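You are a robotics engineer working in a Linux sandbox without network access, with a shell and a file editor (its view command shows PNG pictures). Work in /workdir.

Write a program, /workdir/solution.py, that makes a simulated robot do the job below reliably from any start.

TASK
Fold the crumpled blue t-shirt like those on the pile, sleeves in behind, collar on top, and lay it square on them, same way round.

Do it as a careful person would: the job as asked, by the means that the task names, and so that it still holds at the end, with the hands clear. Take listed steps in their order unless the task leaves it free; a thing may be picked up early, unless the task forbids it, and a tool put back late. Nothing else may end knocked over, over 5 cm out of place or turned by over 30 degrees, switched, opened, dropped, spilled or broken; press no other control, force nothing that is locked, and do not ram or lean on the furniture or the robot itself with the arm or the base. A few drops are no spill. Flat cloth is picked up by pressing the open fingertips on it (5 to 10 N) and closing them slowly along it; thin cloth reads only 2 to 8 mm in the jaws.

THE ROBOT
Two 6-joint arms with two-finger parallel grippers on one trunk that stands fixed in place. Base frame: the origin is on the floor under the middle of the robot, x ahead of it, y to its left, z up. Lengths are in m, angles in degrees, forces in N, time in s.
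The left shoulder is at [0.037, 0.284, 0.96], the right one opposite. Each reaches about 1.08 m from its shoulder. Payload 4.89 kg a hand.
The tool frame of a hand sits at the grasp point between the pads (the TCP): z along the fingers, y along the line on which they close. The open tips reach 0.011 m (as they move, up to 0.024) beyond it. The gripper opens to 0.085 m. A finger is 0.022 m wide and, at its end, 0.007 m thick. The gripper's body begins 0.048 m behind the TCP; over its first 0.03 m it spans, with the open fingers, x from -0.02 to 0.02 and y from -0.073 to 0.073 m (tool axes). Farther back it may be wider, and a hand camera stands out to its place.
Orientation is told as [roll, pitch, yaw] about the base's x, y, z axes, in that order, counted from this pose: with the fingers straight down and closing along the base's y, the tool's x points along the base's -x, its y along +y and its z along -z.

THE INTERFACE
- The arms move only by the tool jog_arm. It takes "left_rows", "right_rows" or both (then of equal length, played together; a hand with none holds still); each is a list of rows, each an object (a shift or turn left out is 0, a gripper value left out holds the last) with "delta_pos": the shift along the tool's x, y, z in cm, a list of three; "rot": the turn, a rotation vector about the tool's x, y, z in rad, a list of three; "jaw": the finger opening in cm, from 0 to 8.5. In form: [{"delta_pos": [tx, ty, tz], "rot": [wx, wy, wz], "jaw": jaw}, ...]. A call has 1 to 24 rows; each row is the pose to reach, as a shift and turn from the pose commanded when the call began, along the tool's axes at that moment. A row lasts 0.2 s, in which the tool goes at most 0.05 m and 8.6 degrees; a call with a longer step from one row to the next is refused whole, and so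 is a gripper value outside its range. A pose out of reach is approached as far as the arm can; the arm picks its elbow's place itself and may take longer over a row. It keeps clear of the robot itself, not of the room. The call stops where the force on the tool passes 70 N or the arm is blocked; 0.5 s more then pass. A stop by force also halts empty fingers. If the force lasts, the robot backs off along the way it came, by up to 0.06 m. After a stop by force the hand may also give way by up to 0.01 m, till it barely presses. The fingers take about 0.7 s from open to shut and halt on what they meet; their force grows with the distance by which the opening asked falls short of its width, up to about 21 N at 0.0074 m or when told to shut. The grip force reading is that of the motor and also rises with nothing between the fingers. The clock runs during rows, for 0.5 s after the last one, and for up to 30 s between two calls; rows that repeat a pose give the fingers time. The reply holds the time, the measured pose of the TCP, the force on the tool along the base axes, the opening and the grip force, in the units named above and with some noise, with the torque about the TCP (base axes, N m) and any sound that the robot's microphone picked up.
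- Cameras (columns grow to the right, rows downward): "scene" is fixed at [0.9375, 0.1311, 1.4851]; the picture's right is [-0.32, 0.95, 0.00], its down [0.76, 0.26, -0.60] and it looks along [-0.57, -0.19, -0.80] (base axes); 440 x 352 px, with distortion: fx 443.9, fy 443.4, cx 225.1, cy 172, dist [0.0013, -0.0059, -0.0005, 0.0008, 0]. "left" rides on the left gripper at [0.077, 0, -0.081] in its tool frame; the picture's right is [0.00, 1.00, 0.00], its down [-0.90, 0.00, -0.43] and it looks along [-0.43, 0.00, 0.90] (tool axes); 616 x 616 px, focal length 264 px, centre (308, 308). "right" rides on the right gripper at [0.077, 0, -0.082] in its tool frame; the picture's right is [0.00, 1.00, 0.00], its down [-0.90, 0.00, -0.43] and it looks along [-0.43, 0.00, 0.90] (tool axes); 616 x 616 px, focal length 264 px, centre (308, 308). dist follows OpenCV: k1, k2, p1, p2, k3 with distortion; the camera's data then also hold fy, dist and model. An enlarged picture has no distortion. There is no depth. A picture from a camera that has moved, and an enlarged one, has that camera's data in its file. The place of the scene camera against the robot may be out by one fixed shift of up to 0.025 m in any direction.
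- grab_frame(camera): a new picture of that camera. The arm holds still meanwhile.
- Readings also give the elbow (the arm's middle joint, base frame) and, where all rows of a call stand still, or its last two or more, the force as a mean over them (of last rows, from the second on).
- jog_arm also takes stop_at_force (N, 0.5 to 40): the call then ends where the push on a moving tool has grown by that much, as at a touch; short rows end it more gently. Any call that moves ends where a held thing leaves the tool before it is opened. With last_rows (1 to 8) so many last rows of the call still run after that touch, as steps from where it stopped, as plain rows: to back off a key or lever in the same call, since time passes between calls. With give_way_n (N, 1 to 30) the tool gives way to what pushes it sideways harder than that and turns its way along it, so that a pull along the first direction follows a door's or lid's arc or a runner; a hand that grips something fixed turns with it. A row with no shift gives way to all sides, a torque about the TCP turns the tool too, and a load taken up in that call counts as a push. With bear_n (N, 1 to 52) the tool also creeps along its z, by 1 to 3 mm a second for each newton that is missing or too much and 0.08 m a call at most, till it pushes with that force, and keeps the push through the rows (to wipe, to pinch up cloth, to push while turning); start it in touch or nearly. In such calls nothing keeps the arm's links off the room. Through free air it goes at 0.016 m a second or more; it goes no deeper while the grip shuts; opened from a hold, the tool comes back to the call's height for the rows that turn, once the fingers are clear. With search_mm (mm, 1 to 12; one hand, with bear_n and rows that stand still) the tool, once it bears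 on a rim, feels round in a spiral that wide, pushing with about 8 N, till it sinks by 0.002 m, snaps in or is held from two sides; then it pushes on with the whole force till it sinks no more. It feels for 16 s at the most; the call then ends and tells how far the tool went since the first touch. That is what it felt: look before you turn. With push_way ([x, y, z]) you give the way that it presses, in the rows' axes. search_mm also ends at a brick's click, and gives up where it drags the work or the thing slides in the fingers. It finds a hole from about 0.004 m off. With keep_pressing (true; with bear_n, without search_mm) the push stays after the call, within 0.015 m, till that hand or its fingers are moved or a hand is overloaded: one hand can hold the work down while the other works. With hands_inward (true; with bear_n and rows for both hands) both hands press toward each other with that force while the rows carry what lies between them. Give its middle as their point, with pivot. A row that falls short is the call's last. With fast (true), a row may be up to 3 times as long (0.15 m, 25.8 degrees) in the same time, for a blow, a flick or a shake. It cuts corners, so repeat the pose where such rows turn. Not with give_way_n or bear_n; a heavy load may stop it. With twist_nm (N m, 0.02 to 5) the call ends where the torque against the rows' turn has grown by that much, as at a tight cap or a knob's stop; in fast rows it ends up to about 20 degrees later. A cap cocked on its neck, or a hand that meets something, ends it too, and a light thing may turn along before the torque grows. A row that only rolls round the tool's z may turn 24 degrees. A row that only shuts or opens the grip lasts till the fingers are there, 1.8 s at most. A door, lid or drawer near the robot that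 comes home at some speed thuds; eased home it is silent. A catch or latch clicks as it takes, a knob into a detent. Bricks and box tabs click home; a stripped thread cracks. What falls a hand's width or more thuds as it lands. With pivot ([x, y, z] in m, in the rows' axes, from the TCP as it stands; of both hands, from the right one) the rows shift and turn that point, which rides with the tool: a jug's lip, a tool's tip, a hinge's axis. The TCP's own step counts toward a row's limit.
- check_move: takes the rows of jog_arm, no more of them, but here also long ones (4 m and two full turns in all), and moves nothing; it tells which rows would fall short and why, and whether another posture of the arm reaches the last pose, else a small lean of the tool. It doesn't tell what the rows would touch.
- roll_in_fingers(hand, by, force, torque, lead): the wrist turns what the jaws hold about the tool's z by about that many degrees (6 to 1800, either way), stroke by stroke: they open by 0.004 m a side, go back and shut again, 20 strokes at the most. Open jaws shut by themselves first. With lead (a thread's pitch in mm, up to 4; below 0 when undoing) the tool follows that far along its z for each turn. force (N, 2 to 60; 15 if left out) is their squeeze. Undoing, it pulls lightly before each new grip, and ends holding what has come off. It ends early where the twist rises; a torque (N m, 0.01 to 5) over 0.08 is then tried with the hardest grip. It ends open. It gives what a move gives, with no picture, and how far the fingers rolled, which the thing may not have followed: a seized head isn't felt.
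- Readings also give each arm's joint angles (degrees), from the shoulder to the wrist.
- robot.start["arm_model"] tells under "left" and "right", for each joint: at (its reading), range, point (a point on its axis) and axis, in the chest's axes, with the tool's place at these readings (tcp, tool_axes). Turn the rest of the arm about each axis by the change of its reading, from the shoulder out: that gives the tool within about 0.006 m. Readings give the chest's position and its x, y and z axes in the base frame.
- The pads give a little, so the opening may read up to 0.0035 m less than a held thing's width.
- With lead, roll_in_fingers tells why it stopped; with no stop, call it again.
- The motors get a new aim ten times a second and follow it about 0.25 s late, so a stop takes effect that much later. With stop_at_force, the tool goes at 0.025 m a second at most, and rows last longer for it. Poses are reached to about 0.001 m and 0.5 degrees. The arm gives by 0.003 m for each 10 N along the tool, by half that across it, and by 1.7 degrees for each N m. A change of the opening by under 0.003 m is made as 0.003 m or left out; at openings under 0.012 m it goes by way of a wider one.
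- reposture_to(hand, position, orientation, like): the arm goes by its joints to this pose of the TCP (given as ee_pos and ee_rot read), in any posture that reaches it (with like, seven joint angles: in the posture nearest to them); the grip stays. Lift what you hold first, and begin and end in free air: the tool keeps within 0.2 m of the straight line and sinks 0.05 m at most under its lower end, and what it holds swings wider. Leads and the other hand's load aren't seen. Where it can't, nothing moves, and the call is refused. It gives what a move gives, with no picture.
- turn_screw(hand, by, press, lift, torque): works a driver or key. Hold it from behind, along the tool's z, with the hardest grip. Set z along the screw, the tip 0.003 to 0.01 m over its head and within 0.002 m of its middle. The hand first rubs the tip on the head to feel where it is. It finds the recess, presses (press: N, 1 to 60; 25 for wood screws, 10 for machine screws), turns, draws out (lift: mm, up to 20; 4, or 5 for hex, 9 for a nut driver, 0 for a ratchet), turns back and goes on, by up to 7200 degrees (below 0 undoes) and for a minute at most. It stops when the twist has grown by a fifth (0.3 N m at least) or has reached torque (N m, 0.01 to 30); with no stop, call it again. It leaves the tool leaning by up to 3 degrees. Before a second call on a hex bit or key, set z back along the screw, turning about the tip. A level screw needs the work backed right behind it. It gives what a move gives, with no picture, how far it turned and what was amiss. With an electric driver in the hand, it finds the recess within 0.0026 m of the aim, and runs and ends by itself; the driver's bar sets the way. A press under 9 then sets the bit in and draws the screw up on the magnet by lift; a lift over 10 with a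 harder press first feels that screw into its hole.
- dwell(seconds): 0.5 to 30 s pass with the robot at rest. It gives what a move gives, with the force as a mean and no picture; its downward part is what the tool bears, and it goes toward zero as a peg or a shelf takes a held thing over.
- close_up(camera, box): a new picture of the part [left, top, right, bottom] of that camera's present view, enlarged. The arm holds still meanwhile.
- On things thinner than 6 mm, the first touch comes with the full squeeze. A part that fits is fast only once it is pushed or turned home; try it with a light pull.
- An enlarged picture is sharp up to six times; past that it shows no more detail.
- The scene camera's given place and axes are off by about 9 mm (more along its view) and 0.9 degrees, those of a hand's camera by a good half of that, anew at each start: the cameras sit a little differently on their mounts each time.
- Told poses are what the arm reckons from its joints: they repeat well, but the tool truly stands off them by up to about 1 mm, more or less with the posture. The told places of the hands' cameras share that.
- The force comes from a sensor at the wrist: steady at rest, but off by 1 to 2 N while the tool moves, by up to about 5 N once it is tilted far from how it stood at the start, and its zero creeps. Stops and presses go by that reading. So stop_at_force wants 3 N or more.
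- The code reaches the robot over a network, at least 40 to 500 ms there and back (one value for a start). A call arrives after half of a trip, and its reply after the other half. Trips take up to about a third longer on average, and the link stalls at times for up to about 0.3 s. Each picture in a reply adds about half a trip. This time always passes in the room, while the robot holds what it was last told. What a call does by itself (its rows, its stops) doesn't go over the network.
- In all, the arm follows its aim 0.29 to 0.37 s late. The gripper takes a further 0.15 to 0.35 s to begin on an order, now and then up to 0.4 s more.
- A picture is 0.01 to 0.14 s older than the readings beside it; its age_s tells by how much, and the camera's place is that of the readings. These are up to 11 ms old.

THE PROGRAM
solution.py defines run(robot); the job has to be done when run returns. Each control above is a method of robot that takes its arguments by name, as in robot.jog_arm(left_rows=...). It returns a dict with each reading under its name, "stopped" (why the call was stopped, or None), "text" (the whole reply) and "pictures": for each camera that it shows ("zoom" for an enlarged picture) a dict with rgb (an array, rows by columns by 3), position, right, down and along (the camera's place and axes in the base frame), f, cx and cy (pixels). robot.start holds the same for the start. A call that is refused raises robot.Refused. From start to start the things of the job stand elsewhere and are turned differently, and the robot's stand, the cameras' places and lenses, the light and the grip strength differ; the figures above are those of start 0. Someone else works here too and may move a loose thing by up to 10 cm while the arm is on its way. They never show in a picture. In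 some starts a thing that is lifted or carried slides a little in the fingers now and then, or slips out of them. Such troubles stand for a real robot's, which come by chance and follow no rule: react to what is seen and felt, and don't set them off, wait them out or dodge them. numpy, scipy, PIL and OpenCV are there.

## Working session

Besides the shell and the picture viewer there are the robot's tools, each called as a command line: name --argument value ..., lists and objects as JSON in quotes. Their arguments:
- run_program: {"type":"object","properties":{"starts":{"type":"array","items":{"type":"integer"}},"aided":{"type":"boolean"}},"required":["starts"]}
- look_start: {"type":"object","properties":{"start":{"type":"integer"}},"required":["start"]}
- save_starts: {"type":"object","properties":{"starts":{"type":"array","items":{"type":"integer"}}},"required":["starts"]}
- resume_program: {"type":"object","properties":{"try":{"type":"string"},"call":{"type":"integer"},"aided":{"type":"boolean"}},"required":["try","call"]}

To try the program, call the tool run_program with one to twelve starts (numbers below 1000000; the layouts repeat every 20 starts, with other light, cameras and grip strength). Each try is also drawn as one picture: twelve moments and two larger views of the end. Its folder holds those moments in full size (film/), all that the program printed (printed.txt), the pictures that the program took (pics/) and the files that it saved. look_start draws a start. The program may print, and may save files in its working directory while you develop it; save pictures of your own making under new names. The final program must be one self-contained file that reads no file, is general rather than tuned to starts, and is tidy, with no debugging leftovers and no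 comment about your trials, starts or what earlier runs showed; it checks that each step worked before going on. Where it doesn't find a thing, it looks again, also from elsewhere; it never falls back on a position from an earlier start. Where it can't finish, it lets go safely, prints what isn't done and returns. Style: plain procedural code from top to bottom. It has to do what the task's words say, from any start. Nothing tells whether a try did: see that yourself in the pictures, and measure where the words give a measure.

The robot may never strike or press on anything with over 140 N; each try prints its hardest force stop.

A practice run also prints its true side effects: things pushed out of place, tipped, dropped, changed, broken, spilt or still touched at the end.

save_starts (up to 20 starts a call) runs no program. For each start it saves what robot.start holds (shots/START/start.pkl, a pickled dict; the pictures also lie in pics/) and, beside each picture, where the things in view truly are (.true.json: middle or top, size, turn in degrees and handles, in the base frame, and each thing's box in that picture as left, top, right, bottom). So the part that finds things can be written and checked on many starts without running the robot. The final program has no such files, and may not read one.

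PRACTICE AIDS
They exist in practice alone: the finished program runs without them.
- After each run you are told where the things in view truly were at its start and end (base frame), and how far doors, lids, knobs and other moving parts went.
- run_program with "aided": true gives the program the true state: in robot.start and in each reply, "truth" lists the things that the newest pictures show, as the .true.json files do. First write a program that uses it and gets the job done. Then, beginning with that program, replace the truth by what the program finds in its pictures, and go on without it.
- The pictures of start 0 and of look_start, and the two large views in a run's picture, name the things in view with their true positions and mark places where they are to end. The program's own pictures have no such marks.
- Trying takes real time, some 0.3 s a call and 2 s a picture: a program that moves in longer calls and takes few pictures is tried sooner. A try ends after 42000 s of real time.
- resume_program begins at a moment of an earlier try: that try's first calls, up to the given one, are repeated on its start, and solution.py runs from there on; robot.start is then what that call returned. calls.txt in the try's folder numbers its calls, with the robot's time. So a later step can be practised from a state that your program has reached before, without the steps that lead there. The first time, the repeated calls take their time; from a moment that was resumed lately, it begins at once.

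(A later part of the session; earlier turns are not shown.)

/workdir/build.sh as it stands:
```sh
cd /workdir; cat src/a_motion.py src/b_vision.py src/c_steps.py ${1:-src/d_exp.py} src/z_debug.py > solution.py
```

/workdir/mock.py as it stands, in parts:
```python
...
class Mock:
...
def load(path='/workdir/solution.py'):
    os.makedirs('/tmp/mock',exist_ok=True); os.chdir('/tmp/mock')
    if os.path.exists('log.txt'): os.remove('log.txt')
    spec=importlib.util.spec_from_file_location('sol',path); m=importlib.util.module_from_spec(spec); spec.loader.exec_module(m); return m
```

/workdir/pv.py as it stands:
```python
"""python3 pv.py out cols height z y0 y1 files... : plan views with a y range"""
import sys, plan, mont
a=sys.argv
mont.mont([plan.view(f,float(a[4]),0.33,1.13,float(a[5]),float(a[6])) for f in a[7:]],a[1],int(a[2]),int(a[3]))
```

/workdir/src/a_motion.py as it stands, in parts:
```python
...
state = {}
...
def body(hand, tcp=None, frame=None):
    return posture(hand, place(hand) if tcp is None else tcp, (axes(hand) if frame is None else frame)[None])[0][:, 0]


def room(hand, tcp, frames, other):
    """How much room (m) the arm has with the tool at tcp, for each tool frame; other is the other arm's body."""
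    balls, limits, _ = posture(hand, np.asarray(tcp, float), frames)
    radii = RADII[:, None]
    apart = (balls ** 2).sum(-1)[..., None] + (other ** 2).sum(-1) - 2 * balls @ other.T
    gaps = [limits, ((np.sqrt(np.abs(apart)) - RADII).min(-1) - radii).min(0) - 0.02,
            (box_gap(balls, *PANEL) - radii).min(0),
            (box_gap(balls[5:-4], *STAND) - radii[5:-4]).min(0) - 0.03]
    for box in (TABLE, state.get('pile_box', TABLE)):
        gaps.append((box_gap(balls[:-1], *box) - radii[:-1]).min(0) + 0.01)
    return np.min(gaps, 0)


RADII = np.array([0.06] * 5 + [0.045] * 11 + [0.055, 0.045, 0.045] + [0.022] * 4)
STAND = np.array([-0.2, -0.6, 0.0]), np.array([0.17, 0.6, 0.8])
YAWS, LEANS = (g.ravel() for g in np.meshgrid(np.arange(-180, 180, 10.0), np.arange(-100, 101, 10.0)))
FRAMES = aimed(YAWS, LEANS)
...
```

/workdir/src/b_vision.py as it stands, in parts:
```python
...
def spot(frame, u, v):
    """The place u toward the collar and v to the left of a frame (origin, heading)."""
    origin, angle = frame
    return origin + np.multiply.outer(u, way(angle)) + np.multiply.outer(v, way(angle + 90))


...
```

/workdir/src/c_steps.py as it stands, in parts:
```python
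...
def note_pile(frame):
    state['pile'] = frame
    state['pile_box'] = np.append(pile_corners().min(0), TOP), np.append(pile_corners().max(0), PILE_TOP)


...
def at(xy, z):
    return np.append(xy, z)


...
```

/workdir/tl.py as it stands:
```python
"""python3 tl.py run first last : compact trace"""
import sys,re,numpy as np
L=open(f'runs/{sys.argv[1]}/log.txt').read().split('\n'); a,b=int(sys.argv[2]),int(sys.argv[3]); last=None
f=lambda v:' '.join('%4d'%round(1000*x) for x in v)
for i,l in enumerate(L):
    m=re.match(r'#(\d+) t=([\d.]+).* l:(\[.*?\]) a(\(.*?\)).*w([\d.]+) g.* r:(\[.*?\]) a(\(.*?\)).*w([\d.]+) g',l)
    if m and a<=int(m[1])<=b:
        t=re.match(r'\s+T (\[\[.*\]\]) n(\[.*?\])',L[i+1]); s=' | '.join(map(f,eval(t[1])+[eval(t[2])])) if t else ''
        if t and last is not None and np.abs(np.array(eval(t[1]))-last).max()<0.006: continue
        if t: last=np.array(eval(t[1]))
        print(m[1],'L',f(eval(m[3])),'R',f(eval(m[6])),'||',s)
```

View /workdir/runs/008_start4/film.png

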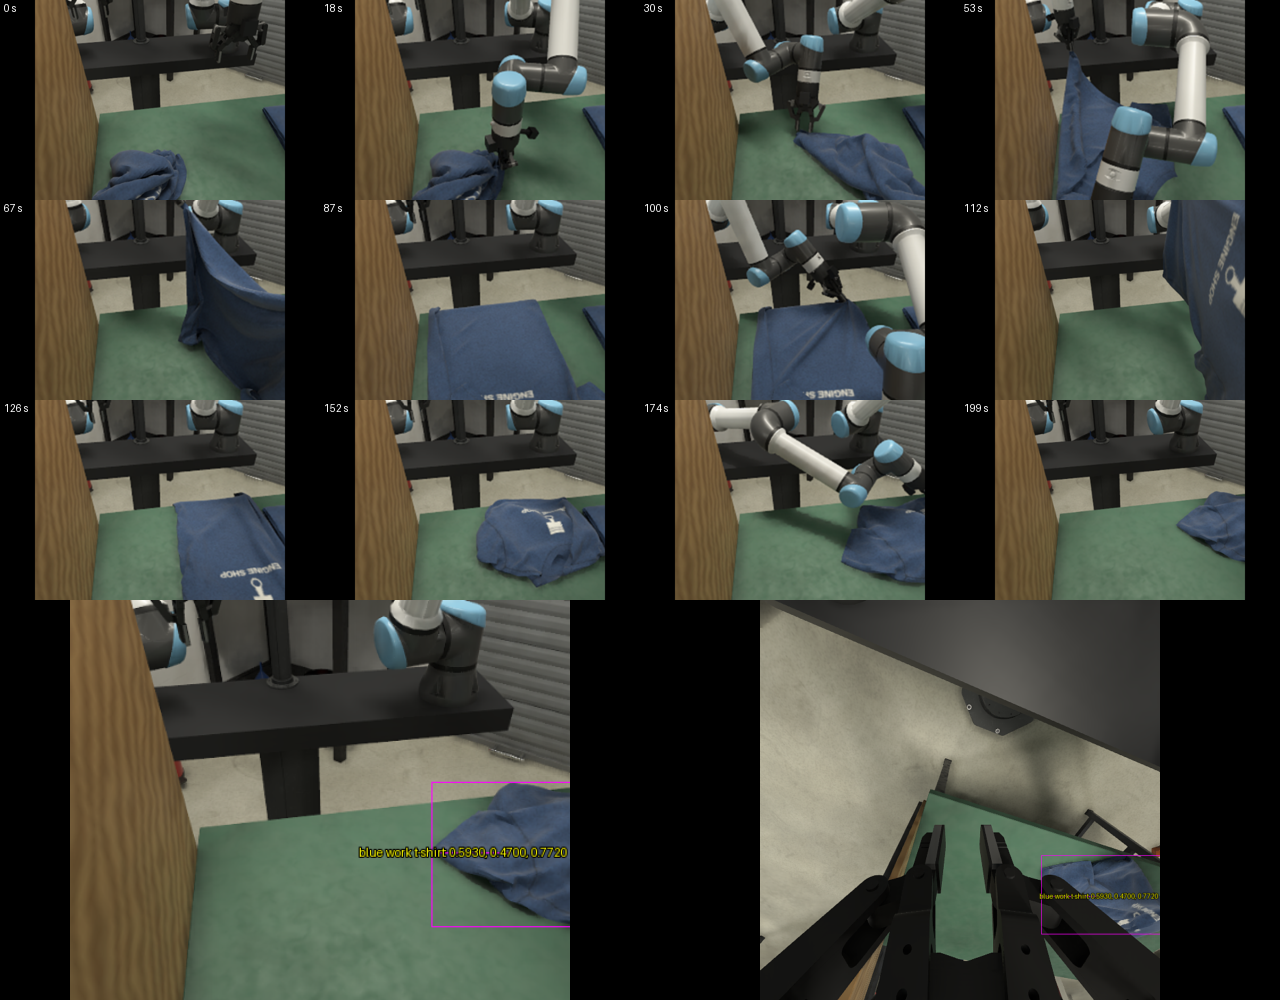

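```bash
cd /workdir && for s in 0 1 2 3 4 5 6 7 8 9 10 11; do echo "s$s: $(ls runs/008_start$s/pics | grep -v json | tr '\n' ' ' | sed 's/.png//g')"; tail -2 runs/008_start$s/log.txt | head -1 | cut -c1-150; done
```

```text
s0: 000_left 000_right 000_scene 005_left 007_left 010_left 012_left 
<run_path>.Failed: the pile is not to be found
s1: 000_left 000_right 000_scene 006_left 008_left 011_left 013_left 
<run_path>.Failed: the pile is not to be found
s2: 000_left 000_right 000_scene 006_left 009_left 011_left 014_left 016_left 
<run_path>.Failed: the pile is not to be found
s3: 000_left 000_right 000_scene 004_left 007_left 016_right 032_left 
<run_path>.Failed: the cloth slipped out of the fingers
s4: 000_left 000_right 000_scene 005_left 007_left 017_right 033_left 051_left 067_scene 076_left 084_right 087_right 093_left 106_left 117_left 118_zoom 
     T [[0.576, 0.454, 0.744], [0.623, 0.301, 0.753], [0.57, 0.238, 0.752], [0.742, 0.511, 0.78]] n[0.781, 0.464, 0.781] open 0.36
s5: 000_left 000_right 000_scene 005_left 007_left 017_right 033_left 050_left 066_scene 075_left 085_left 092_left 093_zoom 
     T [[0.67, 0.628, 0.781], [0.674, 0.452, 0.757], [0.743, 0.457, 0.757], [0.583, 0.75, 0.741]] n[0.781, 0.64, 0.781] open 0.31
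s6: 000_left 000_right 000_scene 006_left 008_left 018_right 034_left 051_left 066_scene 075_left 084_right 086_right 092_left 
<run_path>.Failed: the cloth slipped out of the fingers
s7: 000_left 000_right 000_scene 006_left 008_left 010_left 013_left 
<run_path>.Failed: the pile is not to be found
s8: 000_left 000_right 000_scene 006_left 008_left 011_left 013_left 016_left 
<run_path>.Failed: the pile is not to be found
s9: 000_left 000_right 000_scene 006_left 009_left 011_left 014_left 016_left 
<run_path>.Failed: the pile is not to be found
s10: 000_left 000_right 000_scene 005_left 007_left 010_left 012_left 
<run_path>.Failed: the pile is not to be found
s11: 000_left 000_right 000_scene 006_left 008_left 018_right 035_left 052_left 
<run_path>.Failed: the print does not show
```

```bash
cd /workdir && python3 pv.py v/a.jpg 4 420 0.746 -0.24 0.6 runs/008_start4/pics/051_left.png runs/008_start5/pics/050_left.png runs/008_start6/pics/051_left.png runs/008_start11/pics/052_left.png runs/008_start4/pics/076_left.png runs/008_start5/pics/075_left.png runs/008_start6/pics/075_left.png runs/008_start4/pics/033_left.png
```

```text
(no output)
```

View /workdir/v/a.jpg

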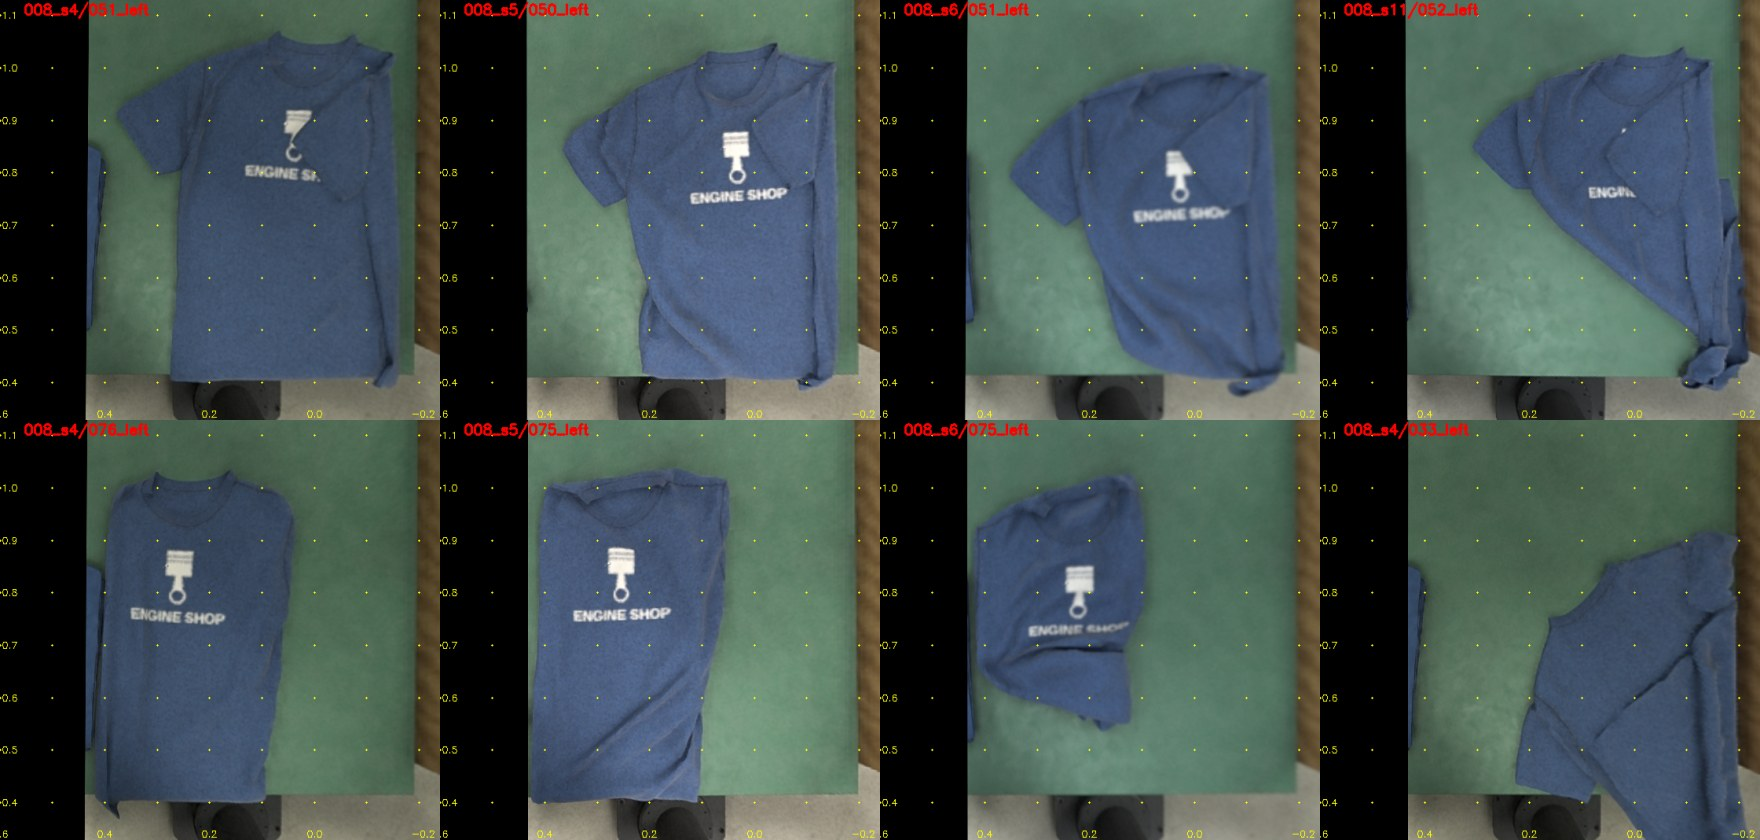

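```bash
cd /workdir && python3 - <<'E'
import re
s=open('src/a_motion.py').read()
s=s.replace("""    gaps = [limits, ((np.sqrt(np.abs(apart)) - RADII).min(-1) - radii).min(0) - 0.02,""",
"""    gaps = [limits, ((np.sqrt(np.abs(apart)) - RADII - BERTH).min(-1) - radii - BERTH[:, None]).min(0),""")
s=s.replace("""STAND = np""","""BERTH = np.array([0.01, 0.01, 0.022] + [0.01] * 18 + [0.024, 0.01])      # extra room between the arms
STAND = np""")
open('src/a_motion.py','w').write(s)
E
sh build.sh; cat > t7.py <<'E'
import mock, numpy as np
m=mock.load(); m.state['reading']=mock.Mock(0).start
print(len(m.RADII),len(m.BERTH))
far=m.body('left')+9
def best(pl,pr,maxlean=100):
    rl=m.room('left',np.array(pl),m.FRAMES,far); rr=m.room('right',np.array(pr),m.FRAMES,far)
    ks=[k for k in np.where((rl>0.02)&(abs(m.LEANS)<=maxlean))[0] if m.YAWS[k]%20==0 and m.LEANS[k]%20==0]
    out=(-1,)
    for k in ks:
        r=m.room('right',np.array(pr),m.FRAMES,m.body('left',np.array(pl),m.FRAMES[k]))
        sc=np.minimum(r,0.04)-1e-4*abs(m.LEANS)-1e-4*abs(m.LEANS[k]); j=sc.argmax()
        if sc[j]>out[0]: out=(sc[j],round(r[j],3),(int(m.YAWS[k]),int(m.LEANS[k])),(int(m.YAWS[j]),int(m.LEANS[j])))
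    return out[1:]
for yp,th in ((0.33,0),(0.38,0),(0.42,0),(0.46,0),(0.42,15),(0.46,25)):
    cx=0.43+0.174*np.cos(np.radians(th))+0.136*np.sin(np.radians(th))
    m.note_pile((np.array([cx,yp]),float(th))); P=m.state['pile']; print('pile',round(cx,3),yp,th)
    for name,v,z in (('high',0.09,1.28),('turn',-0.19,1.07),('end',0.14,0.82)):
        pl=m.at(m.spot(P,0.105,v),z); pr=m.at(m.spot(P,-0.155,v),z)
        print('  ',name,pl.round(2),pr.round(2),best(pl,pr))
E
python3 -W ignore t7.py
```

```text
23 23
pile 0.604 0.33 0
   high [0.71 0.42 1.28] [0.45 0.42 1.28] (np.float64(0.045), (-140, 0), (100, 60))
   turn [0.71 0.14 1.07] [0.45 0.14 1.07] (np.float64(0.044), (-160, 0), (-180, 0))
   end [0.71 0.47 0.82] [0.45 0.47 0.82] (np.float64(0.045), (-140, 0), (-100, -20))
pile 0.604 0.38 0
   high [0.71 0.47 1.28] [0.45 0.47 1.28] (np.float64(0.042), (-140, 0), (100, 70))
   turn [0.71 0.19 1.07] [0.45 0.19 1.07] (np.float64(0.042), (-160, 0), (-180, 0))
   end [0.71 0.52 0.82] [0.45 0.52 0.82] (np.float64(0.066), (-180, 0), (-90, -40))
pile 0.604 0.42 0
   high [0.71 0.51 1.28] [0.45 0.51 1.28] (np.float64(0.049), (-180, -20), (80, 80))
   turn [0.71 0.23 1.07] [0.45 0.23 1.07] (np.float64(0.044), (-160, 0), (-110, -10))
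   end [0.71 0.56 0.82] [0.45 0.56 0.82] (np.float64(0.034), (-180, 0), (70, 50))
pile 0.604 0.46 0
   high [0.71 0.55 1.28] [0.45 0.55 1.28] (np.float64(-0.011), (-180, -20), (70, 80))
   turn [0.71 0.27 1.07] [0.45 0.27 1.07] (np.float64(0.053), (-160, 0), (-100, -10))
   end [0.71 0.6  0.82] [0.45 0.6  0.82] (np.float64(-0.024), (-180, 0), (70, 60))
pile 0.633 0.42 15
   high [0.71 0.53 1.28] [0.46 0.47 1.28] (np.float64(0.051), (-180, -20), (80, 60))
   turn [0.78 0.26 1.07] [0.53 0.2  1.07] (np.float64(0.047), (-160, 0), (-180, 0))
   end [0.7  0.58 0.82] [0.45 0.52 0.82] (np.float64(0.04), (-180, 0), (60, 30))
pile 0.645 0.46 25
   high [0.7  0.59 1.28] [0.47 0.48 1.28] (np.float64(0.069), (-180, -20), (80, 70))
   turn [0.82 0.33 1.07] [0.58 0.22 1.07] (np.float64(0.045), (-140, 0), (-180, -10))
   end [0.68 0.63 0.82] [0.45 0.52 0.82] (np.float64(0.067), (-180, 0), (-90, -40))
```

```bash
cd /workdir && for s in 0 2 4 6 8 10; do echo s$s $(grep -E '== (span|shoulder|pinch)' runs/010_start$s/log.txt | head -6| cut -c4-60 | tr '\n' ';'); done; for s in 4 5 6 11; do echo s$s $(grep -E '== (span)' runs/008_start$s/log.txt | head -2| cut -c4-60 | tr '\n' ';'); done; python3 tl.py 008_start4 25 52; grep -h -A0 '!!' runs/010_start*/log.txt | cut -c1-170 | sort | uniq -c | sort -rn | head
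```

```text
s0 pinch left [0.687 0.063 0.74 ] ((-70.0), (0.0)) z 0.0039;
s2 pinch left [0.693 0.059 0.74 ] ((-70.0), (0.0)) z 0.0038;pinch right [0.495 0.057 0.74 ] ((60.0), (-20.0)) z 0.003;span 0.755 l3:0.020 r1:0.042;shoulder [ 0.631 -0.061] 44.4 0.0041;pinch left [0.632 0.219 0.74 ] ((0.0), (0.0)) z 0.0022;span 0.612 l2:0.161 r1:0.046;
s4 pinch left [0.707 0.065 0.74 ] ((-80.0), (0.0)) z 0.0025;pinch right [0.563 0.047 0.74 ] ((-10.0), (30.0)) z -0.00;span 0.735 l3:0.035 r1:0.063;shoulder [ 0.65 -0.061] 42.6 0.0046;pinch left [0.655 0.222 0.74 ] ((0.0), (0.0)) z 0.0020;span 0.607 l2:0.147 r1:0.072;
s6 pinch left [0.695 0.063 0.74 ] ((-70.0), (0.0)) z 0.0027;pinch right [0.53 0.067 0.74 ] ((0.0), (20.0)) z 0.0022;span 0.716 l3:0.029 r1:0.055;shoulder [ 0.644 -0.069] 41.4 0.0026;pinch left [0.66 0.206 0.74 ] ((0.0), (0.0)) z 0.0023;span 0.608 l2:0.159 r1:0.057;
s8 pinch left [0.695 0.069 0.74 ] ((-70.0), (0.0)) z 0.0020;pinch right [0.58 0.05 0.74] ((-10.0), (30.0)) z 0.0022;span 0.755 l3:0.030 r1:0.060;shoulder [ 0.6 -0.046] 39.6 0.0064;pinch left [0.631 0.23 0.74 ] ((0.0), (0.0)) z 0.0016;span 0.63 l2:0.167 r1:0.078;
s10 pinch left [0.695 0.059 0.74 ] ((-70.0), (0.0)) z 0.0028;pinch right [0.551 0.026 0.74 ] ((-20.0), (30.0)) z 0.001;span 0.729 l3:0.035 r1:0.040;shoulder [ 0.612 -0.079] 43.2 0.0033;pinch left [0.608 0.2 0.74 ] ((0.0), (0.0)) z 0.0017;span 0.562 l2:0.138 r1:0.041;
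s4 span 0.779 l3:0.035 r1:0.029;span 0.624 l2:0.195 r1:0.028;
s5 span 0.779 l3:0.031 r1:0.084;span 0.64 l2:0.147 r1:0.054;
s6 span 0.753 l3:0.027 r1:0.083;span 0.64 l2:0.182 r1:0.074;
s11 span 0.762 l3:0.036 r1:0.028;span 0.643 l0:0.197 r1:0.034;
26 L  632  174  777 R  215 -141  931 ||  497   76  746 |  211 -148  904 |  466  219  742 |  907 -148  745 |  787   90  742
28 L  634  171  766 R  215 -141  931 ||  499   87  746 |  211 -148  904 |  464  220  741 |  907 -148  745 |  784   93  742
30 L  880  300 1150 R  399  100 1150 ||  597   76  765 |  407  108 1124 |  864  326  961 |  973  214  754 |  969  291 1001
31 L  879  299 1150 R  303   60 1150 ||  431   -6  754 |  311   68 1124 |  784  293  980 |  928  224  752 |  956  292  994
32 L  958  468 1311 R  367  339 1242 ||  496  375  808 |  374  349 1215 |  900  451 1142 | 1016  458  824 | 1026  495 1203
33 L  970 -110  780 R  353 -136  781 ||  404  251  738 |  350 -143  754 |  869   26  750 |  929  351  742 | 1044   -8  742
34 L  970 -110  779 R  353 -136  781 ||  404  240  738 |  398 -135  731 |  878   27  747 |  929  350  742 | 1046   -8  742
41 L  702  204 1281 R  442  190  767 ||  401  221  740 |  394 -122  728 |  877   28  747 |  929  350  742 | 1046   -8  742
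42 L  702  204 1281 R  442  190  795 ||  402  213  741 |  394 -120  727 |  877   28  747 |  929  350  742 | 1046   -8  742
43 L  702  204 1281 R  442  191  795 ||  412  212  741 |  393  -88  721 |  871   32  747 |  929  350  742 | 1044   -9  742
46 L 1010  147  768 R  442  191  795 ||  412  212  741 |  393  -88  721 |  871   36  747 |  940  340  742 | 1042    1  743
47 L 1010  147  807 R  442  191  795 ||  412  213  741 |  393  -87  721 |  873   40  747 |  943  333  741 | 1043    4  752
48 L 1009  147  807 R  404  193  794 ||  384  219  731 |  391  -84  719 |  858   62  747 |  932  324  742 | 1035   15  742
49 L  979  200 1250 R  382  202 1251 ||  363  209 1179 |  394  205  868 |  878  175  784 |  902  201 1052 | 1016  146 1121
51 L  982   94 1026 R  381   94 1024 ||  364   99  951 |  397   82  709 |  869  126  741 |  896  139  819 | 1021   73  861
52 L  979  367  774 R  382  366  773 ||  376  366  700 |  409  146  699 |  863  131  741 |  887  209  746 | 1012  222  742
     18 --
      5   !! stops so far 1, the hardest at 127 N
      5   !! stops so far 1, the hardest at 126 N
      5   !! stops so far 1, the hardest at 106 N
      1   !! the left upper arm leant on something, up to 5 N 
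      1   !! stopped: stopped in row 15 (right hand): the force on the tool passed its limit at 127 N (the readings are from after the stop); the commanded pose is now the measur
      1   !! stopped: stopped in row 15 (right hand): the force on the tool passed its limit at 106 N (the readings are from after the stop); the commanded pose is now the measur
      1   !! stopped: stopped in row 14 (right hand): the force on the tool passed its limit at 126 N (the readings are from after the stop); the commanded pose is now the measur
      1   !! stopped: stopped in row 13 (left hand): the held thing left the tool; the commanded pose is now the measured one
      1   !! left hand out of reach, approached as far as the arm can row 4 (row 4: the arm would meet the other arm; short by 0.015 m and 7.0 degrees)
```

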